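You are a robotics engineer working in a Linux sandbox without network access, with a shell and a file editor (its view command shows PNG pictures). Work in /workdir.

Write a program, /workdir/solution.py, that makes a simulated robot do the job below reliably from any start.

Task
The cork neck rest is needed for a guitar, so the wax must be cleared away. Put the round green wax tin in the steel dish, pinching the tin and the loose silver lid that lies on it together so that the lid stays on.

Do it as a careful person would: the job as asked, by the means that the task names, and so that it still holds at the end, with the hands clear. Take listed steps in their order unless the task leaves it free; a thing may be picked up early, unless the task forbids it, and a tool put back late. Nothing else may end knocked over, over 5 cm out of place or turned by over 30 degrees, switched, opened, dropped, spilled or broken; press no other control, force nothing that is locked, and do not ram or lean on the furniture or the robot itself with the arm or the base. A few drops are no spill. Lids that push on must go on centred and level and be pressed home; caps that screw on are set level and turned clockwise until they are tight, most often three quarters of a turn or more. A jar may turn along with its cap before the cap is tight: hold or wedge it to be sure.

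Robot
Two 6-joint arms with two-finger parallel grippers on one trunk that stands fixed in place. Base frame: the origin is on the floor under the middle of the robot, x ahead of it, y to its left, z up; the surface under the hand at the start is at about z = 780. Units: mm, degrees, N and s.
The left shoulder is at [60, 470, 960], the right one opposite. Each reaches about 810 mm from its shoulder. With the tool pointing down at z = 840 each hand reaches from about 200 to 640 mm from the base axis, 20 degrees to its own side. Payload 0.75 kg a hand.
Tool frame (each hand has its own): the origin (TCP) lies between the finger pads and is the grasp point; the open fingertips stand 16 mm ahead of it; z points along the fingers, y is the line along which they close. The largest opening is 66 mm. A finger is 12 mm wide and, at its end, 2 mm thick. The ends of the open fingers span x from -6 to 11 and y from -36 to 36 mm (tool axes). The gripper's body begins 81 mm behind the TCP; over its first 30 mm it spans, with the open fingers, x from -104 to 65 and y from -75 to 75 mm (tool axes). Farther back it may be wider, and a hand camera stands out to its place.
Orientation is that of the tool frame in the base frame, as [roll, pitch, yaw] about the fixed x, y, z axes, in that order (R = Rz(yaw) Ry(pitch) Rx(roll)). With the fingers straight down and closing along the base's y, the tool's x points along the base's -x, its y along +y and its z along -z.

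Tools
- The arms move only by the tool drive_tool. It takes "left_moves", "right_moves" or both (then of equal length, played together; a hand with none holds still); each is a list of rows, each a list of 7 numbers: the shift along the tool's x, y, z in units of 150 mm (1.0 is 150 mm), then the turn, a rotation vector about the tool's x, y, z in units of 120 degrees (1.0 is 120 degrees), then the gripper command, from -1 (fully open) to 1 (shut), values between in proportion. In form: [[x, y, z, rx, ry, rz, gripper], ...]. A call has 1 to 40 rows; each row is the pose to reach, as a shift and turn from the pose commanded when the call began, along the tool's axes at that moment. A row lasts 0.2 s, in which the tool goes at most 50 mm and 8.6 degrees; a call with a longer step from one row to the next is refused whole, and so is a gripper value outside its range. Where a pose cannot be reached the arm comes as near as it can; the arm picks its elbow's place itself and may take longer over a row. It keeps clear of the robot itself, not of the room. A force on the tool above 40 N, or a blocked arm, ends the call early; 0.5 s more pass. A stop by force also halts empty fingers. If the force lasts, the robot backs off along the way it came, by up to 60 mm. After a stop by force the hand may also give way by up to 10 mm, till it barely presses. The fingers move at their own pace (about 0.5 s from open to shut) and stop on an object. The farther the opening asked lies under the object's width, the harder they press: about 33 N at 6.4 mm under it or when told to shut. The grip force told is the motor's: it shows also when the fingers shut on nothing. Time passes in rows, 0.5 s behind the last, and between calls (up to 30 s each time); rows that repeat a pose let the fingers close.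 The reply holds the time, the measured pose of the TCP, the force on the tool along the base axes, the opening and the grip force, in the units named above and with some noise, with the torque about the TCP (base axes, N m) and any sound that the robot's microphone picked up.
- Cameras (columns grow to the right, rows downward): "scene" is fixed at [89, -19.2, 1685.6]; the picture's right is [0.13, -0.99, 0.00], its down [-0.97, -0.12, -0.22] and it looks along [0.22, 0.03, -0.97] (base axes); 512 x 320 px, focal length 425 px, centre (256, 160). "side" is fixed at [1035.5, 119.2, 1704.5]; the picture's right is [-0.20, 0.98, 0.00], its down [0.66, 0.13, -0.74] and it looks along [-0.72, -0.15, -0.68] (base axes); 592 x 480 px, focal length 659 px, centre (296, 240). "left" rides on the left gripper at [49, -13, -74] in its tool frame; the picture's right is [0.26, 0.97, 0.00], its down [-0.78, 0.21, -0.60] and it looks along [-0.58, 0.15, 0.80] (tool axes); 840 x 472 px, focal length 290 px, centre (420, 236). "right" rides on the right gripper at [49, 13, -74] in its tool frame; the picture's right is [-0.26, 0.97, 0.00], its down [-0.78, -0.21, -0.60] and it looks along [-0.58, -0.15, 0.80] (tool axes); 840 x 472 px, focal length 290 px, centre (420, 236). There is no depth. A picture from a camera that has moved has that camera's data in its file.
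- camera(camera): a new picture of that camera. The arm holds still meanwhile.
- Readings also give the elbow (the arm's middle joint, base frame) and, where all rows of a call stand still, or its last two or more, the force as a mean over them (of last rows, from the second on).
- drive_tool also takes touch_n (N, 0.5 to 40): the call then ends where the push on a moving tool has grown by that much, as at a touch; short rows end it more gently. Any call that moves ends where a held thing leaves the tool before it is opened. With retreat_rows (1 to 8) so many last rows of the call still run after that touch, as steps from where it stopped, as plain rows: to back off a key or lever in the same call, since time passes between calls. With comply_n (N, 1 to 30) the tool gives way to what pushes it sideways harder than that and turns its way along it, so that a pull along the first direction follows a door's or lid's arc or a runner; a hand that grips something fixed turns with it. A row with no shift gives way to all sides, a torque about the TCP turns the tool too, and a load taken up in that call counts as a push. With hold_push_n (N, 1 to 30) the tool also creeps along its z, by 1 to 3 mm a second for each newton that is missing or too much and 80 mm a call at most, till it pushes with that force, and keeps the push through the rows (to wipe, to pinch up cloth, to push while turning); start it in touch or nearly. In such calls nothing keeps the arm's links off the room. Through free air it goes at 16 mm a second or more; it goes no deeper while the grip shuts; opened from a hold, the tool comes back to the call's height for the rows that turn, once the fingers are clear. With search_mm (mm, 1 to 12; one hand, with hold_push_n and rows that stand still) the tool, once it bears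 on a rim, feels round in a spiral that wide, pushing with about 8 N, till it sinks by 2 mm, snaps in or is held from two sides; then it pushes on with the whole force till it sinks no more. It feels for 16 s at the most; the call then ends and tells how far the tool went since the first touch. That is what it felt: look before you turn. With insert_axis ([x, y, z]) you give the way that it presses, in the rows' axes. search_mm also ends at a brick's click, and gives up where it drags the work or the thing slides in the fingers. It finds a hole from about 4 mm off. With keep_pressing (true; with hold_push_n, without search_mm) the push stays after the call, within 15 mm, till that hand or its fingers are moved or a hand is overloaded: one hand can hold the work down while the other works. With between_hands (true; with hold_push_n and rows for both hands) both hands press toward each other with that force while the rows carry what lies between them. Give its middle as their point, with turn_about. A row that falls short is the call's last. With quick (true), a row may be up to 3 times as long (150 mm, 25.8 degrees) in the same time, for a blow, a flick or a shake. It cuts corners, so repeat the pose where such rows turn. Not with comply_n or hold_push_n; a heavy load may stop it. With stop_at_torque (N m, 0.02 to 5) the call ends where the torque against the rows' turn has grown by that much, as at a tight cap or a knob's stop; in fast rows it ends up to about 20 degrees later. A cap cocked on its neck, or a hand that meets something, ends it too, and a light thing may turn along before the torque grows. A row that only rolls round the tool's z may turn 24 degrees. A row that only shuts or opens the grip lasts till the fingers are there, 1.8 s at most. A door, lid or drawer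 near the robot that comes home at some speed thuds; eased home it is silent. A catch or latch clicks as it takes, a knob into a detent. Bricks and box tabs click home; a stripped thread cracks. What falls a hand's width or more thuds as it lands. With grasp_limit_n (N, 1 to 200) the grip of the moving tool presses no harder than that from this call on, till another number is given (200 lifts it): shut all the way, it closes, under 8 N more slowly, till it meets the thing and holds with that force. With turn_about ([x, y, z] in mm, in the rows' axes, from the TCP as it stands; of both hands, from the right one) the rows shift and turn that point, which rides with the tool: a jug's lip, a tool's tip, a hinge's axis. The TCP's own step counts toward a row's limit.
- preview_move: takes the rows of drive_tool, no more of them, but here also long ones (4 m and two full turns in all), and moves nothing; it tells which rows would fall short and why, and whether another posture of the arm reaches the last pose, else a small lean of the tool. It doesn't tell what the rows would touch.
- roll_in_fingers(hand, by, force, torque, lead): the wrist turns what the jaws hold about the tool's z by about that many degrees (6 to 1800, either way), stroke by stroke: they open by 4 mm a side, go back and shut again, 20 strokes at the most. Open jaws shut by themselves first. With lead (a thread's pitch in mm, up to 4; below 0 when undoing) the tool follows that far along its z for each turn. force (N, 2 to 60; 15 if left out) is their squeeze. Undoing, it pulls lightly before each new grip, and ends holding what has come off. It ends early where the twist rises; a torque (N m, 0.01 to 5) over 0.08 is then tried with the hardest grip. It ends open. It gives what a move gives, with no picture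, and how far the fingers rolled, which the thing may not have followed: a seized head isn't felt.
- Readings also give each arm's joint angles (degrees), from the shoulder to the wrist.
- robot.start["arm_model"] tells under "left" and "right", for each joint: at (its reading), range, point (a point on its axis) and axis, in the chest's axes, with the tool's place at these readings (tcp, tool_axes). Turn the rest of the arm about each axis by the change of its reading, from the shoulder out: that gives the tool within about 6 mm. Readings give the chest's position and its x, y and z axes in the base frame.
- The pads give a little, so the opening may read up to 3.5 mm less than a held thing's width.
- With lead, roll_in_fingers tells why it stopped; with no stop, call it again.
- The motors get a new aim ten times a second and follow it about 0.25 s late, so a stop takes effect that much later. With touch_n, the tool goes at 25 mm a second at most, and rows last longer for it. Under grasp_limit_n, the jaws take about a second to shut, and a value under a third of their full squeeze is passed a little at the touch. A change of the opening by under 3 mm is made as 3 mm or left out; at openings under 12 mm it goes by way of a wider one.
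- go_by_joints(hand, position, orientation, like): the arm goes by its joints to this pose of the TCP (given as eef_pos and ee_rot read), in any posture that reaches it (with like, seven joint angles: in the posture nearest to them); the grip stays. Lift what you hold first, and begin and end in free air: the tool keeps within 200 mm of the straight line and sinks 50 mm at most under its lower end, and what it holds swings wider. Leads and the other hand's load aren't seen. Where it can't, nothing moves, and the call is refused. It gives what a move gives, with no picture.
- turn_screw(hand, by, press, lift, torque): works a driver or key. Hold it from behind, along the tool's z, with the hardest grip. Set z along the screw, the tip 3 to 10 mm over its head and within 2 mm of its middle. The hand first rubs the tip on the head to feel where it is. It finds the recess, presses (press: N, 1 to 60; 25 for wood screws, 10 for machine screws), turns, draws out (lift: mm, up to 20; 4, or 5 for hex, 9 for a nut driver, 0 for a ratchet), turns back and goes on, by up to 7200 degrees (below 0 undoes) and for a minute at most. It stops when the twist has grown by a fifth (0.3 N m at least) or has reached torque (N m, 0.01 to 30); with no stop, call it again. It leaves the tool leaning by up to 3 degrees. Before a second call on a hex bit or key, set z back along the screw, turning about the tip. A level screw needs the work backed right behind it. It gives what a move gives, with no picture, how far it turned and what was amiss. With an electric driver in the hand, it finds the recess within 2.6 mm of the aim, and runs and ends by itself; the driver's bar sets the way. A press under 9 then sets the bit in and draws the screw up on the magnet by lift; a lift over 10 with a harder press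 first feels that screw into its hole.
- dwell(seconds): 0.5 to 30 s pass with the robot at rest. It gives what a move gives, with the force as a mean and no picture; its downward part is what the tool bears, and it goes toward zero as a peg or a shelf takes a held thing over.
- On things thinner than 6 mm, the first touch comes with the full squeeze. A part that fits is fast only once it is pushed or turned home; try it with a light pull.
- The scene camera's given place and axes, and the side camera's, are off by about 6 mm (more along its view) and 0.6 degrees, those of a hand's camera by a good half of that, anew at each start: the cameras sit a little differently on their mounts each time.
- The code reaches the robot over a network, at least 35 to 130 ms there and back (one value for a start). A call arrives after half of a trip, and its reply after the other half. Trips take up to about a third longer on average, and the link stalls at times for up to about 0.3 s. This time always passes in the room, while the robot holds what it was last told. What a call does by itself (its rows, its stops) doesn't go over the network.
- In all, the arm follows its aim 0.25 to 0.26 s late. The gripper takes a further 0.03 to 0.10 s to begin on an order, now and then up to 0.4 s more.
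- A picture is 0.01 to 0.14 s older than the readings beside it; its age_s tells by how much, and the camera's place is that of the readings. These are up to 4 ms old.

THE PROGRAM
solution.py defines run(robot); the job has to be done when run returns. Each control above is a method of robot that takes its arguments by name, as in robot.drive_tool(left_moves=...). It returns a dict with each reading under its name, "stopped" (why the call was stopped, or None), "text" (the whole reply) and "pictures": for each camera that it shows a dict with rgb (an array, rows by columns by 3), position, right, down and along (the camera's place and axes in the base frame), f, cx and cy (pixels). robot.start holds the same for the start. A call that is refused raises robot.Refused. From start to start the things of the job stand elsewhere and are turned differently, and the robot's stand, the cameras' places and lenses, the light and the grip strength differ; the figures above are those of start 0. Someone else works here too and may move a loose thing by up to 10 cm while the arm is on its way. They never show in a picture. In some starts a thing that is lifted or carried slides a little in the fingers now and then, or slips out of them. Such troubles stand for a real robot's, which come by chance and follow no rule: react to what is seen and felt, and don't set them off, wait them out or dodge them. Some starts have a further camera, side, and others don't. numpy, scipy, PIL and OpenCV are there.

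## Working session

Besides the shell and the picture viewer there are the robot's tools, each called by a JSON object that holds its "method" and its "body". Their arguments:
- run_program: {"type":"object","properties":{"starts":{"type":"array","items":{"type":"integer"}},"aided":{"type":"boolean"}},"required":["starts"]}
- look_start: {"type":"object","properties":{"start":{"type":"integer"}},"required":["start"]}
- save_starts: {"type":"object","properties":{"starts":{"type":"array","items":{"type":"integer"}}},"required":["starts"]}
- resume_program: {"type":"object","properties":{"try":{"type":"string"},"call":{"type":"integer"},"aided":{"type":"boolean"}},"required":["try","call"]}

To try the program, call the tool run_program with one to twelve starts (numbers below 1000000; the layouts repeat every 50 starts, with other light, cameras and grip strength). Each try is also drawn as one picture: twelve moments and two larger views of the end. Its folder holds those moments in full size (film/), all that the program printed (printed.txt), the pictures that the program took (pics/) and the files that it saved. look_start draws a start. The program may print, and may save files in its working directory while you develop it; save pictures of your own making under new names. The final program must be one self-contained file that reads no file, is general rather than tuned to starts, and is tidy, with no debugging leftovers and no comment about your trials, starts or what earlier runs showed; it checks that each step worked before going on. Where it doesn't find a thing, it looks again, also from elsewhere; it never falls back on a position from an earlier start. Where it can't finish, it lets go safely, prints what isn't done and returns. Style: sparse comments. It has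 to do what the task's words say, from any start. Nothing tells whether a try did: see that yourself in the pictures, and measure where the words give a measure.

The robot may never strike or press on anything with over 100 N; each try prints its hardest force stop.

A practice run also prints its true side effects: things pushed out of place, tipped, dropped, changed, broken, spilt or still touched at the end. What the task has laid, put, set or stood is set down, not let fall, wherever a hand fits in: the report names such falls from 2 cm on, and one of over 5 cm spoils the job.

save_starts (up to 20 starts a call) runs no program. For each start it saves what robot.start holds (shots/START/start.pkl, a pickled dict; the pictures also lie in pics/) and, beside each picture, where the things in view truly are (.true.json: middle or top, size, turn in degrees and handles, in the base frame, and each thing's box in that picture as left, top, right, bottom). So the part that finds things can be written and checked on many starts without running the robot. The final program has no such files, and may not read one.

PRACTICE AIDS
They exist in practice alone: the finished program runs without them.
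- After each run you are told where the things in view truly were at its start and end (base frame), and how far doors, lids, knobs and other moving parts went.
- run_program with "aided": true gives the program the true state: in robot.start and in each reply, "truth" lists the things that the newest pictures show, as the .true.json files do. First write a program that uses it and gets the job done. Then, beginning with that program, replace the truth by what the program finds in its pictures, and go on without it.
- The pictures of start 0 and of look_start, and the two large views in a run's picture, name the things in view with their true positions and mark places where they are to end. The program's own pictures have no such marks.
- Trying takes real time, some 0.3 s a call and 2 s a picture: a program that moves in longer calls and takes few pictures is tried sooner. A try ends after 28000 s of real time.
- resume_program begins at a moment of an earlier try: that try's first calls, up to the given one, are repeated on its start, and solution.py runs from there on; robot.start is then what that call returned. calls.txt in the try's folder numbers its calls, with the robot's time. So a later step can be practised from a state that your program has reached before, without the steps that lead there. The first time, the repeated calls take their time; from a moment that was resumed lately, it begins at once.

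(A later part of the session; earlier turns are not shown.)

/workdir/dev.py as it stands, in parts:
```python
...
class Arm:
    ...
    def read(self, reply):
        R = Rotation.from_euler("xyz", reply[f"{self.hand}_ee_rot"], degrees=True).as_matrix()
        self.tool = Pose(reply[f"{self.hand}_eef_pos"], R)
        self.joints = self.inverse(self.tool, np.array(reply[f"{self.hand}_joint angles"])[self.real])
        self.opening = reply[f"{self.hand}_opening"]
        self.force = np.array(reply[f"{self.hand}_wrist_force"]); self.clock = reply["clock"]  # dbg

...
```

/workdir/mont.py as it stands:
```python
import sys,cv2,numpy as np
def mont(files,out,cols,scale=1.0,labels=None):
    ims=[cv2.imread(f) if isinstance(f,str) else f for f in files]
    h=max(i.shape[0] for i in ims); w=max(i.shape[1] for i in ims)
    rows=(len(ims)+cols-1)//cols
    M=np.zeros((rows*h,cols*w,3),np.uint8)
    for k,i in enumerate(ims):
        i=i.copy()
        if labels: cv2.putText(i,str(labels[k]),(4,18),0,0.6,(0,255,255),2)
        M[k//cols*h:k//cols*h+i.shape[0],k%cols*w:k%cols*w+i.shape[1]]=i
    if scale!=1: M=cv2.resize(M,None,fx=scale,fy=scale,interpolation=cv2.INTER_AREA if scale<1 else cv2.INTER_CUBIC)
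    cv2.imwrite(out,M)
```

```bash
cd /workdir && wc -l dev.py && cat dev.py
```

```text
841 dev.py
"""Put the wax tin in the steel dish, pinching the tin and its loose lid together.

The fixed cameras give rough places. The right hand's camera then fits edge models of the
things, and the hand moves relative to those fits. Units are mm and degrees.
"""
from collections import namedtuple

import cv2
import numpy as np
from scipy.optimize import least_squares
from scipy.spatial.transform import Rotation

UP = np.array([0., 0., 1.])
TABLE = 780.
PLATFORM_FRONT, PLATFORM_TOP = 180., 833.

TIN_R, FOOT_R, LID_R, DISC_R = 45.2, 43., 46.5, 32.2
LID_BOTTOM, DISC_Z, LID_TOP = 16.5, 17.1, 24.5
REST_HALF_WIDTH, REST_HALF_LENGTH, REST_HALF_TOP = 25., 50., 26.6
REST_SHOULDER, REST_HEIGHT = 66.3, 84.
RIM_R, RIM_Z, BOTTOM_R, BOTTOM_Z, FLOOR_Z = 74.7, 41.5, 62.8, 12.3, 14.5

OPEN, PINCHED, TIP_X, TIP_Z = 66., 20., 1.8, 16.
PINCH_PITCH, LANDING_TILT = 12., 25.
HELD_DISTANCE, FOOT_DEPTH = 42.7, 11.4
# The lower fingertip's way, along the heading from the dish's middle and above its floor.
LEVELLING = ((-19, 21, 44, 40), (-22, 15, 50, 52), (-25, 9, 56, OPEN))  # ..., pitch, opening
WITHDRAWAL = ((-34, 13, 2), (-43, 23, 4), (-70, 100, 12))  # ..., mm a row
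SIDEWAYS_JOINTS = np.array([63., 56., 77., 44., -52., 59.])
DOWNWARD_JOINTS = np.array([0., 0., 95., 0., 90., 0.])
RAIL_CORNERS = np.array([[x, -75., z] for x in (-35, 35) for z in (-81, -111)])
FINGER_EDGES = np.array([
    [[7.0, 32.9, 15.0], [-3.3, 33.2, 15.1]], [[-3.2, 33.6, 8.9], [-27.8, 40.2, -61.1]],
    [[9.5, 37.4, 10.5], [20.4, 59.6, -42.4]], [[0.9, 35.3, -6.9], [-17.2, 40.1, -57.8]],
    [[3.2, 35.1, -5.9], [11.7, 39.3, -48.1]], [[9.8, 33.7, 9.6], [17.6, 37.9, -30.8]]])
FINGER_HULLS = np.array([
    [[8, 33, 16], [-4, 33, 16], [8.5, 35.5, 16], [-4, 35.5, 16],
     [-30, 41, -66], [20.5, 60, -42], [20, 39, -42], [20, 41, -66]],
    [[19, 39, -38], [20, 60, -42], [27, 40, -50], [27, 62, -51],
     [31, 41, -60], [31, 63, -60], [0, 41, -66], [20, 63, -70]]])

WARM, GREEN, BRIGHT = 8, 9, 10
GOOD_FIT = 0.48
ATTEMPTS = 5

LOG = open("log.txt", "w", buffering=1)  # dbg
np.set_printoptions(precision=2, suppress=True, linewidth=200)  # dbg
def log(*a): print(*[np.round(x, 2) if isinstance(x, (np.ndarray, float, np.floating)) else x for x in a], file=LOG)  # dbg
def rv(R): return Rotation.from_matrix(R).as_rotvec(degrees=True)  # dbg
SNAPS = []  # dbg
def snap(view, *fits):  # dbg
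    im = view.rgb[:, :, ::-1].copy(); im[view.blind > 0] = im[view.blind > 0] * 0.8 + (40, 0, 0)  # dbg
    for shape, pose in fits:  # dbg
        for u, v in view.project(pose(shape.edges(pose.inv()(view.camera.p))[0])):  # dbg
            cv2.circle(im, (int(u * 8), int(v * 8)), 8, (0, 0, 255), -1, cv2.LINE_AA, 3)  # dbg
    SNAPS.append(1); cv2.imwrite(f"dbg_{len(SNAPS):02d}.png", im); log("  snap", len(SNAPS))  # dbg

class Setback(Exception):
    """A step did not work out."""


# Geometry

def norm(v):
    return float(np.linalg.norm(v))


def unit(v):
    return np.asarray(v, float) / norm(v)


def turn(degrees):
    return Rotation.from_rotvec(degrees, degrees=True).as_matrix()


def turn_of(R):
    return Rotation.from_matrix(R).as_rotvec(degrees=True)


def ahead(heading):
    return turn(UP * heading)[:, 0]


def bearing(v):
    return float(np.degrees(np.arctan2(v[1], v[0])))


def ramp(a, low, high):
    return np.clip((a - low) / (high - low), 0, 1)


class Pose:
    def __init__(self, p=(0, 0, 0), R=np.eye(3)):
        self.p, self.R = np.array(p, float), R

    def __call__(self, points):
        return np.asarray(points) @ self.R.T + self.p

    def __matmul__(self, other):
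        return Pose(self(other.p), self.R @ other.R)

    def inv(self):
        return Pose(-self.R.T @ self.p, self.R.T)

    def shifted(self, shift):
        return Pose(self.p + shift, self.R)

    def tilt(self):
        return float(np.degrees(np.arccos(np.clip(self.R[2, 2], -1, 1))))

    def way_to(self, other, mm, degrees):
        spin = turn_of(self.R.T @ other.R)
        n = int(np.ceil(max(1, norm(other.p - self.p) / mm, norm(spin) / degrees)))
        return [Pose(self.p + (other.p - self.p) * k / n, self.R @ turn(spin * k / n))
                for k in range(1, n + 1)]


def sideways(heading, pitch, point=(0, 0, 0), at=(0, 0, 0)):
    """Tool pose with one finger above the other and the tool's `point` placed `at`."""
    level = np.column_stack([ahead(heading + 90), UP, ahead(heading)])
    R = level @ turn([pitch, 0, 0])
    return Pose(np.array(at) - R @ point, R)


def lower_tip(opening):
    return np.array([TIP_X, -opening / 2, TIP_Z])


def both_fingers(points, opening):
    points = points + [0, (opening - OPEN) / 2, 0]
    return [*points, *(points * [1, -1, 1])]


def camera_pose(picture):
    axes = np.column_stack([picture["right"], picture["down"], picture["along"]])
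    return Pose(picture["position"], Rotation.from_matrix(axes).as_matrix())


HAND_CAMERA = camera_pose(dict(position=[48.7, 13, -74], right=[-0.256, 0.9667, 0],
                               down=[-0.7758, -0.2054, -0.5966], along=[-0.5767, -0.1529, 0.8025]))


# Shapes: the edges (points, tangents) and colour patches visible from `eye`, origin at the bottom

Shape = namedtuple("Shape", "edges patches", defaults=[lambda eye: []])


def ring(radius, z, n=64):
    a = (np.arange(n) + 0.5) * 2 * np.pi / n
    out = np.column_stack([np.cos(a), np.sin(a), 0 * a])
    return out * radius + z * UP, np.cross(UP, out)


def segment(a, b, n):
    return a + (b - a) * ((np.arange(n) + 0.5) / n)[:, None], np.tile(unit(b - a), (n, 1))


def join(parts):
    return np.vstack([part[0] for part in parts]), np.vstack([part[1] for part in parts])


def facing(circle, eye, least):
    points, tangents = circle
    keep = ((eye - points) * np.cross(tangents, UP)).sum(1) > least * norm(eye)
    return points[keep], tangents[keep]


def seen_through(circle, eye, radius, z):
    points, tangents = circle
    t = (z - points[:, 2:]) / (eye[2] - points[:, 2:] + 1e-9)
    keep = (t[:, 0] > 0) & (np.linalg.norm((points + t * (eye - points))[:, :2], axis=1) < radius)
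    return points[keep], tangents[keep]


def flanks(radius, low, high, eye, n):
    if radius > 0.95 * norm(eye[:2]):
        return []
    half = np.degrees(np.arccos(radius / norm(eye[:2])))
    feet = [radius * ahead(bearing(eye) + side * half) for side in (-1, 1)]
    return [segment(foot + low * UP, foot + high * UP, n) for foot in feet]


def tin_edges(eye):
    from_above = eye[2] > LID_TOP + 0.08 * norm(eye)
    parts = [facing(ring(TIN_R, 2), eye, 0.1), facing(ring(LID_R - 0.2, LID_BOTTOM), eye, 0.1),
             facing(ring(LID_R + 0.1, LID_TOP), eye, -9 if from_above else 0),
             seen_through(ring(DISC_R, DISC_Z, 48), eye, LID_R - 6, LID_TOP)]
    if eye[2] < 1.2 * norm(eye[:2]):
        parts += flanks(TIN_R, 3, 14, eye, 5) + flanks(LID_R, 18, 23, eye, 3)
    return join(parts)


def tin_patches(eye):
    return [(facing(ring(TIN_R, 8, 48), eye, 0.3)[0], GREEN, 0.4),
            (seen_through(ring(38, DISC_Z, 48), eye, LID_R - 3, LID_TOP)[0], WARM, 0.5),
            (seen_through(ring(22, DISC_Z, 24), eye, LID_R - 3, LID_TOP)[0], WARM, -0.4)]


def tin_hull(pose):
    return pose(join([ring(TIN_R, 0, 24), ring(LID_R, LID_TOP, 24)])[0])


def dish_edges(eye):
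    return join([ring(RIM_R, RIM_Z, 96), seen_through(ring(BOTTOM_R, BOTTOM_Z, 80), eye, RIM_R - 3, RIM_Z)])


def dish_patches(eye):
    floor = join([ring(30, BOTTOM_Z, 24), ring(50, BOTTOM_Z, 24)])
    return [(seen_through(floor, eye, RIM_R - 3, RIM_Z)[0], BRIGHT, 0.3),
            (ring(RIM_R + 10, RIM_Z, 32)[0], BRIGHT, -0.3)]


def rest_edges(eye):
    half = np.array([[0, REST_HALF_LENGTH, 0], [0, REST_HALF_LENGTH, REST_SHOULDER],
                     [0, REST_HALF_TOP, REST_HEIGHT]])
    outline = np.vstack([half, half[::-1] * [1, -1, 1]])
    following, across = np.roll(outline, -1, 0), np.array([REST_HALF_WIDTH, 0, 0])
    visible = (np.cross(following - outline, across) * (eye - outline)).sum(1) > 0
    parts = []
    for k, (a, b) in enumerate(zip(outline, following)):
        for side in (-1, 1):
            if min(a[2], b[2]) < REST_HEIGHT and (visible[k] or side * eye[0] > REST_HALF_WIDTH):
                parts.append(segment(a + side * across, b + side * across, int(norm(b - a) / 4)))
        if a[2] < REST_HEIGHT and (visible[k] or visible[k - 1]):
            parts.append(segment(a - across, a + across, 10))
    return join(parts)


TIN, DISH, REST = Shape(tin_edges, tin_patches), Shape(dish_edges, dish_patches), Shape(rest_edges)


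# Vision

Fit = namedtuple("Fit", "pose quality")


def quality(fit):
    return fit.quality


def edge_strength(gx, gy, nx, ny):
    across = np.linalg.norm(gx * nx + gy * ny, axis=-1)
    along = np.linalg.norm(gx * ny - gy * nx, axis=-1)
    return np.maximum(across - 0.8 * along, 0)


def grid(*axes):
    return np.stack(np.meshgrid(*axes), -1).reshape(-1, 3)


class View:
    def __init__(self, picture, camera=None):
        self.rgb = np.asarray(picture["rgb"])  # dbg
        self.camera = camera or camera_pose(picture)
        self.focal, self.centre = picture["f"], np.array([picture["cx"], picture["cy"]]) - 0.5
        smooth = cv2.GaussianBlur(np.asarray(picture["rgb"], np.float32), (0, 0), 0.9)
        r, g, b = cv2.split(np.log(smooth + 12))
        self.tones = np.dstack([(r + g + b) / 3, 1.5 * (r - g), g - b])
        self.gx = cv2.Sobel(self.tones, -1, 1, 0, scale=1 / 8)
        self.gy = cv2.Sobel(self.tones, -1, 0, 1, scale=1 / 8)
        self.height, self.width = r.shape
        self.blind = np.zeros(r.shape, np.uint8)
        self.cache = {}

    def project(self, points):
        c = (points - self.camera.p) @ self.camera.R
        return c[:, :2] / np.maximum(c[:, 2:], 1) * self.focal + self.centre

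    def normals(self, points, tangents):
        d = self.project(points + 0.2 * tangents) - self.project(points)
        return d[:, ::-1] * [1, -1] / (np.linalg.norm(d, axis=1, keepdims=True) + 1e-9)

    def hide(self, points):
        hull = cv2.convexHull(np.clip(self.project(points), -4000, 4000).astype(np.int32))
        cv2.fillConvexPoly(self.blind, hull, 1)
        cv2.polylines(self.blind, [hull], True, 1, 8)
        self.cache = {}

    def shows(self, pixels):
        u, v = np.rint(pixels).astype(int).T
        inside = (u >= 2) & (v >= 2) & (u < self.width - 2) & (v < self.height - 2)
        inside[inside] = self.blind[v[inside], u[inside]] == 0
        return inside

    def layers(self, spread):
        """Edge evidence in eight directions, then the WARM, GREEN and BRIGHT colour evidence."""
        layers = []
        for a in np.arange(8) * np.pi / 8:
            e = edge_strength(self.gx, self.gy, np.cos(a), np.sin(a)).astype(np.float32)
            e = cv2.dilate(cv2.GaussianBlur(e / (e + 0.05), (0, 0), 0.8), np.ones((2 * spread + 1,) * 2))
            layers.append(cv2.GaussianBlur(e, (0, 0), 0.4 + 0.5 * spread))
        light, red, yellow = cv2.split(self.tones - np.median(self.tones[::4, ::4], axis=(0, 1)))
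        red = red / 1.5
        layers += [ramp(red + yellow, 0.12, 0.4) * ramp(-red, -0.42, -0.28) * ramp(light, 0.1, 0.5),
                   ramp(-red, 0.08, 0.3) * ramp(yellow, -0.05, 0.08),
                   ramp(light, 0.1, 0.6) * ramp(-np.abs(red + yellow), -0.5, -0.3)]
        layers = np.array(layers, np.float32)
        unknown = self.blind > 0
        unknown[[0, -1]] = unknown[:, [0, -1]] = True
        layers[:, unknown] = np.median(layers[:, ::4, ::4], axis=(1, 2))[:, None]
        return layers

    def scan(self, shape, pose, shifts, spread):
        """The evidence for the shape at each shift from the pose, with `spread` pixels of leeway."""
        if spread not in self.cache:
            self.cache[spread] = self.layers(spread)
        eye = pose.inv()(self.camera.p)
        points, tangents = shape.edges(eye)
        points = pose(points)
        n = self.normals(points, tangents @ pose.R.T)
        layer = np.rint(np.arctan2(n[:, 1], n[:, 0]) * 8 / np.pi).astype(int) % 8
        weights = np.full(len(points), 1 / len(points))
        for patch, colour, weight in shape.patches(eye):
            if len(patch) > 3:
                points = np.vstack([points, pose(patch)])
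                layer = np.r_[layer, [colour] * len(patch)]
                weights = np.r_[weights, [weight / len(patch)] * len(patch)]
        c = self.camera.inv()(points).astype(np.float32)
        d = (shifts @ self.camera.R).astype(np.float32)
        scale = self.focal / np.maximum(c[:, 2] + d[:, 2:], 1)
        u = np.clip((c[:, 0] + d[:, :1]) * scale + self.centre[0] + 0.5, 0, self.width - 1)
        v = np.clip((c[:, 1] + d[:, 1:2]) * scale + self.centre[1] + 0.5, 0, self.height - 1)
        return self.cache[spread][layer, v.astype(np.int32), u.astype(np.int32)] @ weights

    def nearest_edges(self, pixels, normals, span):
        """Offset along each normal to the likeliest edge, and a weight for it."""
        t = np.arange(-span - 1, span + 1.01, 0.5)
        samples = (pixels[:, None] + t[:, None] * normals[:, None]).astype(np.float32)
        gx, gy = (cv2.remap(g, samples, None, cv2.INTER_LINEAR) for g in (self.gx, self.gy))
        e = edge_strength(gx, gy, normals[:, 0, None, None], normals[:, 1, None, None])
        mid = e[:, 1:-1]
        merit = (mid > e[:, :-2]) * (mid >= e[:, 2:]) * mid / (mid + 0.05)
        k = (merit * np.exp(-0.5 * (t[1:-1] / (span + 0.5)) ** 2)).argmax(1) + 1
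        before, peak, after = (e[np.arange(len(k)), k + j] for j in (-1, 0, 1))
        fine = 0.25 * (before - after) / np.minimum(before - 2 * peak + after, -1e-6)
        return t[k] + np.clip(fine, -0.25, 0.25), (merit.max(1) > 0) * peak / (peak + 0.03)

    def refine(self, shape, pose, mm, degrees, prior=None, spans=(10, 8, 6, 4, 3, 2, 2)):
        """Pull the shape onto the picture's edges; mm and degrees say how loose the prior is."""
        prior = prior or pose
        stiffness = np.diag(1 / np.repeat([mm, np.radians(degrees)], 3) ** 2)
        for span in spans:
            points, tangents = shape.edges(pose.inv()(self.camera.p))
            points = pose(points)
            shown = self.shows(self.project(points))
            if shown.sum() < 15:
                return Fit(pose, 0.)
            points = points[shown]
            pixels, n = self.project(points), self.normals(points, tangents[shown] @ pose.R.T)
            offsets, weights = self.nearest_edges(pixels, n, span)
            G = np.column_stack([((self.project(points + 0.1 * a) - pixels) * n).sum(1) * 10
                                 for a in np.eye(3)])
            J = np.hstack([G, np.cross(points - pose.p, G)])
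            pull = np.r_[prior.p - pose.p, np.radians(turn_of(prior.R @ pose.R.T))]
            x = np.zeros(6)
            for scale in (span, 0.6 * span, 0.35 * span):
                w = 0.3 * weights / (1 + ((offsets - J @ x) / scale) ** 2) ** 2
                x = np.linalg.solve(J.T @ (J * w[:, None]) + stiffness, J.T @ (w * offsets) + stiffness @ pull)
< truncated lines 361-517 >
...lf.lag_up)
        self.lag_down = np.where(moved & (way < 0), 0.3 * self.lag_down + 0.7 * lag, self.lag_down)
        log("   step", self.clock, self.tool.p, "err", self.tool.p - goal.p, rv(self.tool.R @ goal.R.T), "off", lag, "F", self.force, "o", self.opening)  # dbg

    def move(self, goal, within=5., mm=12):
        for _ in range(4):
            self.step(goal, mm)
            if norm(self.tool.p - goal.p) < within:
                return
        if norm(self.tool.p - goal.p) > within + 5:
            raise Setback("the hand did not get to where it was sent")

    def fingers(self, *gaps):
        self.play([self.aim] * len(gaps), gaps)
        log("   fingers", self.clock, self.tool.p, self.opening)  # dbg


# The job

def platform_clearance(tool):
    rail = tool(RAIL_CORNERS)
    return np.maximum(rail[:, 0] - PLATFORM_FRONT, rail[:, 2] - PLATFORM_TOP).min()


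def pinch_pose(tin, rest, heading, back=0.):
    """The lower finger goes under the overhanging tin, to just short of the neck rest."""
    centre, way = rest.inv()(tin.p), ahead(heading)
    short = (REST_HALF_WIDTH + 2 + 6 * abs(way[1]) + centre[0]) / way[0]
    tip = centre - (max(short, 24) + back) * way - 1.7 * UP
    return rest @ sideways(heading, PINCH_PITCH, lower_tip(PINCHED), tip)


def hover_pose(dish, heading):
    return sideways(heading, 20, at=dish.p - 60 * ahead(heading) + 175 * UP)


def landing_pose(dish, heading, held, above=0.):
    """The tin's far edge meets the floor while the lower finger is still clear of the near rim."""
    raised = max(PINCH_PITCH, np.degrees(-np.arcsin(held.R[2, 2])))
    near_edge = np.array([held.p[0], -FOOT_DEPTH, held.p[2] - FOOT_R * np.cos(np.radians(raised))])
    far_edge = near_edge + 2 * FOOT_R * turn([-raised, 0, 0])[:, 2]
    at = (50 - 0.1 * above) * ahead(heading) + (FLOOR_Z + above) * UP
    return dish @ sideways(heading, LANDING_TILT + raised, far_edge, at)


def release_pose(dish, heading, held, along, above, pitch, gap):
    along -= 0.7 * (held.p[2] - HELD_DISTANCE)
    at = along * ahead(heading) + (TIP_X - held.p[0]) * ahead(heading + 90) + (FLOOR_Z + above) * UP
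    return dish @ sideways(heading, pitch, lower_tip(gap), at)


class Job:
    def __init__(self, robot):
        self.robot = robot
        self.left, self.arm = Arm(robot, "left"), Arm(robot, "right")
        self.fixed = [name for name in ("scene", "side") if name in robot.start["pictures"]]
        self.mount = Fit(HAND_CAMERA, 0.)
        self.seen_from = self.taken_at = self.dish = self.held = None

    # Looking

    def hand_view(self):
        picture = self.robot.camera(camera="right")["pictures"]["right"]
        self.seen_from = camera_pose(picture) @ HAND_CAMERA.inv()
        if self.mount.quality < GOOD_FIT and self.arm.opening > OPEN - 3:
            self.mount = max(self.mount, camera_mount(picture, self.arm.opening), key=quality)
            log("mount", self.mount.pose.p, self.mount.quality)  # dbg
        view = View(picture, self.seen_from @ self.mount.pose)
        for hull in both_fingers(FINGER_HULLS, self.arm.opening):
            view.hide(self.seen_from(hull))
        return view

    def spot(self, shape, height, least):
        """The rough place of a thing from the fixed cameras, with the arm moved away if need be."""
        found = []
        for name in self.fixed + [None] + self.fixed:
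            if name is None:
                self.clear_view()
                continue
            view = View(self.robot.camera(camera=name)["pictures"][name])
            found.append(view.sweep(shape, np.array([480, 0, height]), (3, 4), 84, [0], 1)[0])
            log("spot", name, *found[-1])  # dbg
            if FAKE.get(shape): return found[-1][1] + FAKE[shape].pop(0)  # dbg
            if found[-1][0] > least:
                break
        return max(found, key=lambda entry: entry[0])[1]

    def clear_view(self):
        if self.held:
            self.arm.move(self.taken_at.shifted(110 * UP), 15, mm=15)
        else:
            self.stand_aside(self.arm, -1)

    @staticmethod
    def stand_aside(arm, side):
        arm.jump(Pose([380, 420 * side, 1060], turn([0, 180, 0])), DOWNWARD_JOINTS)

    def radial(self, place):
        return bearing(place - self.arm.pivots[0])

    # Taking the tin

    def survey(self, place):
        """The poses of the tin and of the neck rest, seen from above and in front of them."""
        for _ in range(4):
            heading = max(15, self.radial(place) - 42)
            goal = sideways(heading, PINCH_PITCH, at=place - 130 * ahead(heading) + 90 * UP)
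            if self.arm.joints[4] > 0:
                self.arm.jump(goal.shifted(70 * UP), SIDEWAYS_JOINTS)
            self.arm.move(goal, 10, mm=15)
            view = self.hand_view()
            tin = view.search(TIN, place)
            log("survey", tin.pose.p - place, rv(tin.pose.R), tin.quality); snap(view, (TIN, tin.pose))  # dbg
            if tin.quality < GOOD_FIT:
                raise Setback("the tin was not found")
            shift, place = norm(tin.pose.p - place), tin.pose.p
            if shift < 15:
                break
        view.hide(tin_hull(tin.pose))
        yaw = bearing(tin.pose.R[:, 0])
        under = [tin.pose @ Pose(-REST_HEIGHT * UP, turn(UP * (a - yaw))) for a in range(-60, 61, 5)]
        shifts = grid(np.arange(-12, 13, 2.), np.arange(-12, 13, 2.), [0.])
        scores = np.array([view.scan(REST, pose, shifts, 2) for pose in under])
        seeds = [under[k].shifted(shifts[scores[k].argmax()]) for k in np.argsort(-scores.max(1))[:4]]
        rest = max((view.refine(REST, pose, 4, 3) for pose in seeds), key=quality)
        log("rest", tin.pose.inv()(rest.pose.p), rv(rest.pose.R), rest.quality); snap(view, (TIN, tin.pose), (REST, rest.pose))  # dbg
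        if rest.quality < 0.8 * GOOD_FIT:
            raise Setback("the tin was not found on the neck rest")
        return tin, rest

    def approach(self, tin, rest):
        """Slide the open fingers over and under the tin's edge, looking again after each step."""
        def room(heading):
            poses = [pinch_pose(tin.pose, rest.pose, heading, back) for back in (35, 0)]
            return min(8, self.arm.slack(poses), platform_clearance(poses[0]) + 5)

        heading = max((15, 20, 10, 25, 5, 30, 0, -10, -20), key=room)
        log("heading", heading, room(heading))  # dbg
        if room(heading) < 0.5:
            raise Setback("the tin is out of reach")
        least = 0.72 * (tin.quality + rest.quality)
        for back in (35, 8, 0, 0, 0):
            self.arm.move(pinch_pose(tin.pose, rest.pose, heading, back), 2 if back else 1.2, mm=8)
            view, before = self.hand_view(), tin.pose.p
            tin = view.locate(TIN, tin.pose, 14, 3)
            view.hide(tin_hull(tin.pose))
            rest = view.refine(REST, rest.pose.shifted(tin.pose.p - before), 4, 2)
            log("track", tin.pose.p - before, tin.quality, rest.quality, rest.pose.inv()(tin.pose.p), "tip", rest.pose.inv()(self.seen_from(lower_tip(PINCHED)))); snap(view, (TIN, tin.pose), (REST, rest.pose))  # dbg
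            if tin.quality + rest.quality < least:
                raise Setback("the tin was lost from sight")
            miss = norm(pinch_pose(tin.pose, rest.pose, heading).p - self.seen_from.p)
            if miss < 2:
                break
        if miss > 5:
            raise Setback("the fingers did not get to the tin")
        return tin.pose

    def pick(self):
        if self.left.tool.p[1] < 400:
            self.stand_aside(self.left, 1)
        self.dish = Pose(self.spot(DISH, TABLE, 0.72))
        tin = self.approach(*self.survey(self.spot(TIN, TABLE + REST_HEIGHT, 0.65)))
        self.taken_at = self.arm.tool
        self.arm.fingers(55, 45, 38, 32, 28, 24, 20, 0, 0)
        self.held = self.taken_at.inv() @ tin
        self.check_hold()
        if self.held.p[2] > HELD_DISTANCE + 7:
            self.held = None
            raise Setback("the pinch is too near the tin's edge")
        self.arm.move(self.taken_at.shifted(30 * UP), 15, mm=5)
        self.arm.move(self.taken_at.shifted(85 * UP), 15)

    def pinching(self):
        return self.arm.gap == 0 and PINCHED - 5 < self.arm.opening < PINCHED + 7

    def check_hold(self):
        """See how the tin now lies in the fingers; gives the view with the tin masked."""
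        if not self.pinching():
            raise Setback("the tin and its lid are not between the fingers")
        view = self.hand_view()
        fit = view.locate(TIN, self.seen_from @ self.held, 12, 8)
        if fit.quality > GOOD_FIT:
            self.held = self.seen_from.inv() @ fit.pose
        log("held", self.held.p, self.held.R[:, 2], fit.quality); snap(view, (TIN, fit.pose))  # dbg
        view.hide(tin_hull(self.seen_from @ self.held))
        return view

    # Setting it down

    def choose_heading(self):
        tried = {}
        for offset in (-30, -22, -40, 60, 70, 50, -12):
            heading = self.radial(self.dish.p) + offset
            landing = landing_pose(self.dish, heading, self.held)
            poses = [hover_pose(self.dish, heading), landing,
                     release_pose(self.dish, heading, self.held, *LEVELLING[-1])]
            tried[heading] = min(self.arm.slack(poses), (platform_clearance(landing) - 15) / 2)
            log("  room", heading, tried[heading])  # dbg
            if tried[heading] > 6:
                break
        return max(tried, key=tried.get)

    def hover(self):
        """Carry the tin to above the dish, following the dish if it is seen elsewhere."""
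        shift = np.inf
        for _ in range(6):
            if shift > 45:
                heading = self.choose_heading()
            self.arm.move(hover_pose(self.dish, heading), 10, mm=15)
            view = self.check_hold()
            fit = view.search(DISH, self.dish.p)
            log("hover", heading, fit.pose.p - self.dish.p, rv(fit.pose.R), fit.quality); snap(view, (DISH, fit.pose))  # dbg
            if fit.quality < GOOD_FIT:
                self.clear_view()
                shift, self.dish = np.inf, Pose(self.spot(DISH, TABLE, 0.72))
                continue
            shift, self.dish = norm(fit.pose.p - self.dish.p), fit.pose
            if shift < 20:
                return heading
        raise Setback("the dish was not found")

    def track_dish(self, view):
        fit = max(view.refine(DISH, self.dish, 5, 1.5), view.locate(DISH, self.dish, 14, 2), key=quality)
        log("dish", fit.pose.p - self.dish.p, rv(fit.pose.R), fit.quality, "tip", turn(-UP * bearing(self.seen_from.R[:, 2])) @ fit.pose.inv()(self.seen_from(lower_tip(self.arm.opening)))); snap(view, (DISH, fit.pose))  # dbg
        change = self.dish.inv() @ fit.pose
        found = fit.quality > GOOD_FIT and norm(change.p) < 20 and change.tilt() < 5
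        if found:
            self.dish = fit.pose
        return found

    def lower(self, heading):
        for above, within, mm in ((60, 8, 8), (20, 4, 8), (0, 2, 4), (0, 2, 4)):
            self.arm.move(landing_pose(self.dish, heading, self.held, above), within, mm)
            view = self.check_hold()
            moved = above == 60 and norm(view.search(DISH, self.dish.p).pose.p - self.dish.p) > 30
            if moved or not self.track_dish(view):
                raise Setback("the dish was lost from sight")
            if norm(landing_pose(self.dish, heading, self.held).p - self.seen_from.p) < 3.5:
                return

    def release(self, heading):
        """Open and steepen the hand, so that the tin slides down the lower finger onto the floor."""
        held, self.held = self.held, None
        self.arm.fingers(16, 20, 24, 28, 28)
        for along, above, pitch, gap in LEVELLING:
            self.arm.step(release_pose(self.dish, heading, held, along, above, pitch, gap), 3, 1.5, gap)
            view = self.hand_view()
            view.hide(tin_hull(self.dish @ Pose(10 * ahead(heading) + (FLOOR_Z + above / 2) * UP)))
            self.track_dish(view)
        for along, above, mm in WITHDRAWAL:
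            self.arm.step(release_pose(self.dish, heading, held, along, above, pitch, OPEN), mm)

    def tin_in_dish(self, heading):
        """Whether the tin, with the lid on it, is seen lying flat on the dish's floor."""
        view = self.hand_view()
        tin = view.locate(TIN, self.dish @ Pose(10 * ahead(heading) + FLOOR_Z * UP), 30, 8)
        view.hide(tin_hull(tin.pose))
        self.track_dish(view)
        inside = self.dish.inv() @ tin.pose
        log("result", inside.p, inside.tilt(), tin.quality); snap(view, (TIN, tin.pose))  # dbg
        return tin.quality > GOOD_FIT and norm(inside.p[:2]) < 25 and inside.p[2] < FLOOR_Z + 8 and inside.tilt() < 8

    # The whole

    def get_clear(self):
        """Back out of whatever is in hand, keeping only a sound pinch, and rise into free air."""
        arm = self.arm
        if not (self.held and self.pinching()):
            self.held = None
            arm.fingers(*np.linspace(arm.opening, OPEN, 8).tolist(), OPEN)
            if arm.tool.p[2] < TABLE + 140:
                arm.step(arm.tool @ Pose([0, 0, -45]), 6)
        if arm.tool.p[2] < TABLE + 190:
            arm.step(Pose([*arm.tool.p[:2], TABLE + 200], arm.tool.R))
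        if not arm.aim_known:
            arm.jump(arm.tool.shifted(10 * UP), arm.joints)

    def put_back(self):
        self.arm.move(self.taken_at.shifted(85 * UP), 15)
        self.arm.move(self.taken_at, 3, mm=5)
        self.held = None
        self.get_clear()

    def carry(self):
        """Bring the tin to where it touches the dish's floor; gives the hand's heading."""
        for _ in range(ATTEMPTS):
            try:
                if not self.held:
                    self.pick()
                heading = self.hover()
                self.lower(heading)
                return heading
            except Setback as setback:
                log("SETBACK", setback)  # dbg
                trouble = setback
                attempt(self.get_clear)
        if self.held:
            attempt(self.put_back)
        raise trouble

    def run(self):
        heading = self.carry()
        if not attempt(self.release, heading):
            attempt(self.get_clear)
        done = self.tin_in_dish(heading)
        attempt(self.get_clear)
        if not (done or self.tin_in_dish(heading)):
            raise Setback("the tin was let go, but is not seen flat in the dish with its lid on")


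def attempt(action, *arguments):
    try:
        action(*arguments)
    except Setback as setback:
        print(f"Trouble on the way: {setback}.")
        return False
    return True


FAKE = {}  # dbg
def run(robot):
    try:
        Job(robot).run()
    except Setback as setback:
        print(f"Not done: the tin is not known to be in the dish, as {setback}.")
    else:
        print("Done: the tin lies in the dish with its lid on.")
```

```bash
cd /workdir && sed -n 355,522p dev.py
```

```text
            x = np.zeros(6)
            for scale in (span, 0.6 * span, 0.35 * span):
                w = 0.3 * weights / (1 + ((offsets - J @ x) / scale) ** 2) ** 2
                x = np.linalg.solve(J.T @ (J * w[:, None]) + stiffness, J.T @ (w * offsets) + stiffness @ pull)
            pose = Pose(pose.p + x[:3], turn(np.degrees(x[3:])) @ pose.R)
        matched = np.mean(weights * np.exp(-0.5 * ((offsets - J @ x) / 0.9) ** 2))
        return Fit(pose, matched * min(1, shown.mean() / 0.3))

    def locate(self, shape, guess, mm, degrees):
        """Search for the shape within so many mm and degrees of the guess."""
        along = unit(guess.p - self.camera.p)
        side = unit(np.cross(along, guess.R[:, 2]))
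        step = norm(guess.p - self.camera.p) / 80
        flat = np.arange(-mm, mm + step / 2, step)
        shifts = grid(flat, flat, np.arange(-mm, mm + step, 2.5 * step))
        shifts = shifts[np.linalg.norm(shifts, axis=1) <= 1.1 * mm + step] @ [side, np.cross(side, along), along]
        seeds = []
        for lean in (-0.7, 0, 0.7):
            pose = Pose(guess.p, turn(side * lean * degrees) @ guess.R)
            scores = self.scan(shape, pose, shifts, 2)
            for _ in range(4):
                best = shifts[scores.argmax()]
                seeds.append((scores.max(), pose.shifted(best)))
                scores[np.linalg.norm(shifts - best, axis=1) < 3 * step] = -1
        seeds.sort(key=lambda seed: -seed[0])
        fits = [self.refine(shape, pose, mm, degrees, guess, (6, 4, 3, 2, 2, 2)) for _, pose in seeds[:8]]
        fit = self.best(shape, fits)
        # Concentric edges leave near misses a little nearer and farther than the true fit.
        others = [fit.pose.shifted(share * (fit.pose.p - self.camera.p)) for share in (-0.04, -0.02, 0.02, 0.04)]
        return self.best(shape, [fit] + [self.refine(shape, pose, mm, degrees, guess, (3, 2, 2, 2)) for pose in others])

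    def best(self, shape, fits):
        return max(fits, key=lambda fit: fit.quality + 0.5 * self.scan(shape, fit.pose, np.zeros((1, 3)), 2)[0])

    def sweep(self, shape, middle, reach, tile, heights, spread):
        """(score, place) of the upright shape in each square tile around the middle, best first."""
        inner = np.arange(-tile / 2, tile / 2, 3)
        shifts, found = grid(inner, inner, heights), []
        for centre in middle + tile * grid(*(np.arange(-n, n + 1) for n in (*reach, 0))):
            scores = self.scan(shape, Pose(centre), shifts, spread)
            found.append((scores.max(), centre + shifts[scores.argmax()]))
        return sorted(found, key=lambda entry: -entry[0])

    def search(self, shape, place):
        """Find the upright shape near its place, or wherever it may have been pushed to."""
        fits = [self.locate(shape, Pose(place), 40, 6)]
        for _, seed in self.sweep(shape, place, (3, 3), 42, np.arange(-24, 25, 8), 2)[:2]:
            if all(norm(seed - fit.pose.p) > 8 for fit in fits):
                fits.append(self.locate(shape, Pose(seed), 20, 6))
        fits = [fit for fit in fits if fit.pose.tilt() < 10 and abs(fit.pose.p[2] - place[2]) < 40]
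        return self.best(shape, fits) if fits else Fit(Pose(place), 0.)


def camera_mount(picture, opening):
    """Where the hand camera really sits on the tool, from the finger edges that it sees."""
    eye = HAND_CAMERA.p
    edges = join([segment(a - eye, b - eye, min(25, int(norm(b - a) / 2)))
                  for a, b in both_fingers(FINGER_EDGES, opening)])
    view, fingers, nominal = View(picture, HAND_CAMERA), Shape(lambda _: edges), Pose(eye)
    shifts = grid(np.arange(-8, 8.1), np.arange(-8, 8.1), np.arange(-14, 14.1, 1.5)) @ HAND_CAMERA.R.T
    shift = shifts[view.scan(fingers, nominal, shifts, 3).argmax()]
    fit = view.refine(fingers, nominal.shifted(shift), 4, 0.2, nominal)
    return Fit(nominal @ fit.pose.inv() @ HAND_CAMERA, fit.quality)


# The arm

class Arm:
    def __init__(self, robot, hand):
        self.robot, self.hand = robot, hand
        model = robot.start["arm_model"][hand]
        chest = Pose(robot.start["chest position"], np.array(robot.start["chest axes"]).T)
        self.real = np.linalg.norm(model["axis"], axis=1) > 0.5
        self.home, self.limits = np.array(model["at"])[self.real], np.array(model["range"])[self.real]
        self.pivots = chest(model["point"])[self.real]
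        self.axes = np.array([chest.R @ unit(axis) for axis in np.array(model["axis"])[self.real]])
        self.home_tool = chest @ Pose(model["tcp"], np.array(model["tool_axes"]).T)
        # Friction leaves each joint this far from its aim after moving up or down; learnt on the way.
        self.lag_up = np.array([-0.17, 0.3, -0.15, 0.07, -0.08, -0.08])
        self.lag_down = np.array([0.17, 2.6, 0.85, 0.47, 0.32, 0.32])
        self.gap = OPEN
        self.read(robot.start)
        self.aim, self.aim_known = self.joints, True

    def forward(self, joints):
        pose = Pose()
        for R, pivot in zip(turn(self.axes * (joints - self.home)[:, None]), self.pivots):
            pose = pose @ Pose(pivot - R @ pivot, R)
        return pose @ self.home_tool

    def inverse(self, pose, near):
        def error(joints):
            tool = self.forward(joints)
            return np.r_[tool.p - pose.p, 3.5 * turn_of(tool.R @ pose.R.T)]
        low, high = self.limits.T
        return least_squares(error, np.clip(near, low + 1, high - 1), bounds=(low, high), max_nfev=60).x

    def slack(self, poses):
        """Least room, in degrees, to a joint limit or a straight wrist at and between these poses."""
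        joints, here, least = self.joints, self.tool, np.inf
        for goal in poses:
            for pose in here.way_to(goal, 50, 10):
                joints = self.inverse(pose, joints)
                least = min(least, np.abs(self.limits - joints[:, None]).min(), abs(joints[4]) - 12)
            here = goal
        return least

    def read(self, reply):
        R = Rotation.from_euler("xyz", reply[f"{self.hand}_ee_rot"], degrees=True).as_matrix()
        self.tool = Pose(reply[f"{self.hand}_eef_pos"], R)
        self.joints = self.inverse(self.tool, np.array(reply[f"{self.hand}_joint angles"])[self.real])
        self.opening = reply[f"{self.hand}_opening"]
        self.force = np.array(reply[f"{self.hand}_wrist_force"]); self.clock = reply["clock"]  # dbg

    def call(self, control, aim, **arguments):
        try:
            reply = control(**arguments)
        except self.robot.Refused as refusal:
            raise Setback(f"the {self.hand} arm refused a move: {refusal}")
        self.read(reply)
        self.aim = self.joints if reply["stopped"] else aim
        if reply["stopped"]:
            log(reply["text"])  # dbg
            self.aim_known = False
            raise Setback(f"the {self.hand} arm was stopped: {reply['stopped']}")

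    def jump(self, pose, near):
        aim, like = self.inverse(pose, near), np.zeros(len(self.real))
        like[self.real] = aim
        self.call(self.robot.go_by_joints, aim, hand=self.hand, position=pose.p.tolist(), like=like.tolist(),
                  orientation=Rotation.from_matrix(pose.R).as_euler("xyz", degrees=True).tolist())
        self.aim_known = True

    def play(self, aims, gaps):
        for first in range(0, len(aims), 30):
            origin = last = self.forward(self.aim)
            moves = []
            for aim, gap in zip(aims[first:first + 30], gaps[first:]):
                for last in last.way_to(self.forward(aim), 45, 8):
                    row = origin.inv() @ last
                    moves.append([*(row.p / 150).tolist(), *(turn_of(row.R) / 120).tolist(), 1 - 2 * gap / OPEN])
            self.gap = gap
            self.call(self.robot.drive_tool, aim, **{f"{self.hand}_moves": moves})

    def step(self, goal, mm=12, degrees=4, gap=None):
        """Go straight to the goal, aiming each joint past it by its friction lag."""
        lag = self.joints - self.aim
        up, down = np.minimum(self.lag_up, lag), np.maximum(self.lag_down, lag)
        joints, travel, aims = self.joints, np.zeros(6), []
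        for pose in self.tool.way_to(goal, mm, degrees):
            change = self.inverse(pose, joints) - joints
            joints = joints + change
            travel = np.where(change * travel > 0, travel + change, change)
            way = np.sign(travel) * (np.abs(travel) > 0.05)
            aim = joints - np.select([way > 0, way < 0], [up, down], (up + down) / 2)
            aims.append(np.clip(aim, *self.limits.T))
        gaps = [self.gap] * len(aims) if gap is None else np.linspace(self.gap, gap, len(aims) + 1)[1:].tolist()
        self.play(aims + aims[-1:], gaps + gaps[-1:])
        moved = (travel + self.joints - joints) * way > 0.12
        lag = self.joints - self.aim
        self.lag_up = np.where(moved & (way > 0), 0.3 * self.lag_up + 0.7 * lag, self.lag_up)
        self.lag_down = np.where(moved & (way < 0), 0.3 * self.lag_down + 0.7 * lag, self.lag_down)
        log("   step", self.clock, self.tool.p, "err", self.tool.p - goal.p, rv(self.tool.R @ goal.R.T), "off", lag, "F", self.force, "o", self.opening)  # dbg

    def move(self, goal, within=5., mm=12):
        for _ in range(4):
            self.step(goal, mm)
            if norm(self.tool.p - goal.p) < within:
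```

```bash
cd /workdir && cat summ.py; cat show.py; ls; ls runs | tail -40
```

```text
import sys,glob,re
for d in sorted(glob.glob('runs/'+sys.argv[1]+'_start*'),key=lambda a:int(a.split('start')[1])):
    L=open(d+'/log.txt').read().split('\n'); out=[]
    last=lambda l:l.split()[-1]
    g=lambda k:[l for l in L if l.startswith(k)]
    print(d.split('/')[1],open(d+'/printed.txt').read().strip()[-80:].replace('\n','|'),'| spot',[l.split()[2] for l in g('spot')],'mount',[last(l) for l in g('mount')],'surv',[l[7:l.index(']')+1]+last(l) for l in g('survey')],'rest',[last(l) for l in g('rest')],'trk',[l.split(']')[1].split()[:2] for l in g('track')][-1:],len(g('track')))
    print('    held',[l[5:l.index(']')+1] for l in g('held')][::max(1,len(g('held'))-1)],min([last(l) for l in g('held')],default=0),'hover',[l[6:l.index(']')+1]+last(l) for l in g('hover')],'dish',[l.split(']')[2].split()[0] for l in g('dish')],g('result'),g('wide'))
import sys,glob,cv2
from mont import mont
d=sys.argv[1]; ks=[int(a) for a in sys.argv[2].split(',')] if len(sys.argv)>2 and sys.argv[2]!='all' else None
box=[int(a) for a in sys.argv[3].split(',')] if len(sys.argv)>3 else [150,0,600,300]
cols=int(sys.argv[4]) if len(sys.argv)>4 else 4
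fs=sorted(glob.glob(d+'/dbg_*.png')); n=[int(f[-6:-4]) for f in fs]
sel=[(k,f) for k,f in zip(n,fs) if ks is None or k in ks]
mont([cv2.imread(f)[box[1]:box[3],box[0]:box[2]] for k,f in sel],'pics/e1.png',cols,float(sys.argv[5]) if len(sys.argv)>5 else 1,[k for k,f in sel])
arm0.py
arm1.py
crop.py
dev.py
exp4.py
exp5.py
explore1.py
explore2.py
explore3.py
fb.pkl
fb2.pkl
fits.pkl
kin.py
lib.py
mont.py
pics
runs
shots
show.py
solution.py
start0
summ.py
t1.py
t10.py
t11.py
t12.py
t13.py
t14.py
t15.py
t16.py
t17.py
t18.py
t19.py
t2.py
t20.py
t21.py
t3.py
t4.py
t5.py
t6.py
t7.py
t8.py
t9.py
tab.py
vis.py
006_start1
006_start10
006_start12
006_start14
006_start15
006_start3
006_start4
006_start5
006_start7
006_start8
007_start0
008_start9
009_start9
010_start0
010_start2
010_start9
011_start1
011_start10
011_start11
011_start12
011_start13
011_start14
011_start3
011_start4
011_start5
011_start6
011_start7
011_start8
012_start15
012_start16
012_start17
012_start18
012_start19
012_start20
012_start21
012_start22
012_start23
012_start24
012_start25
012_start26
```

```bash
cd /workdir && cp solution.py sol_prev.py && cp dev.py solution.py && python -c "import ast;ast.parse(open('solution.py').read())"
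```

```text
(no output)
```

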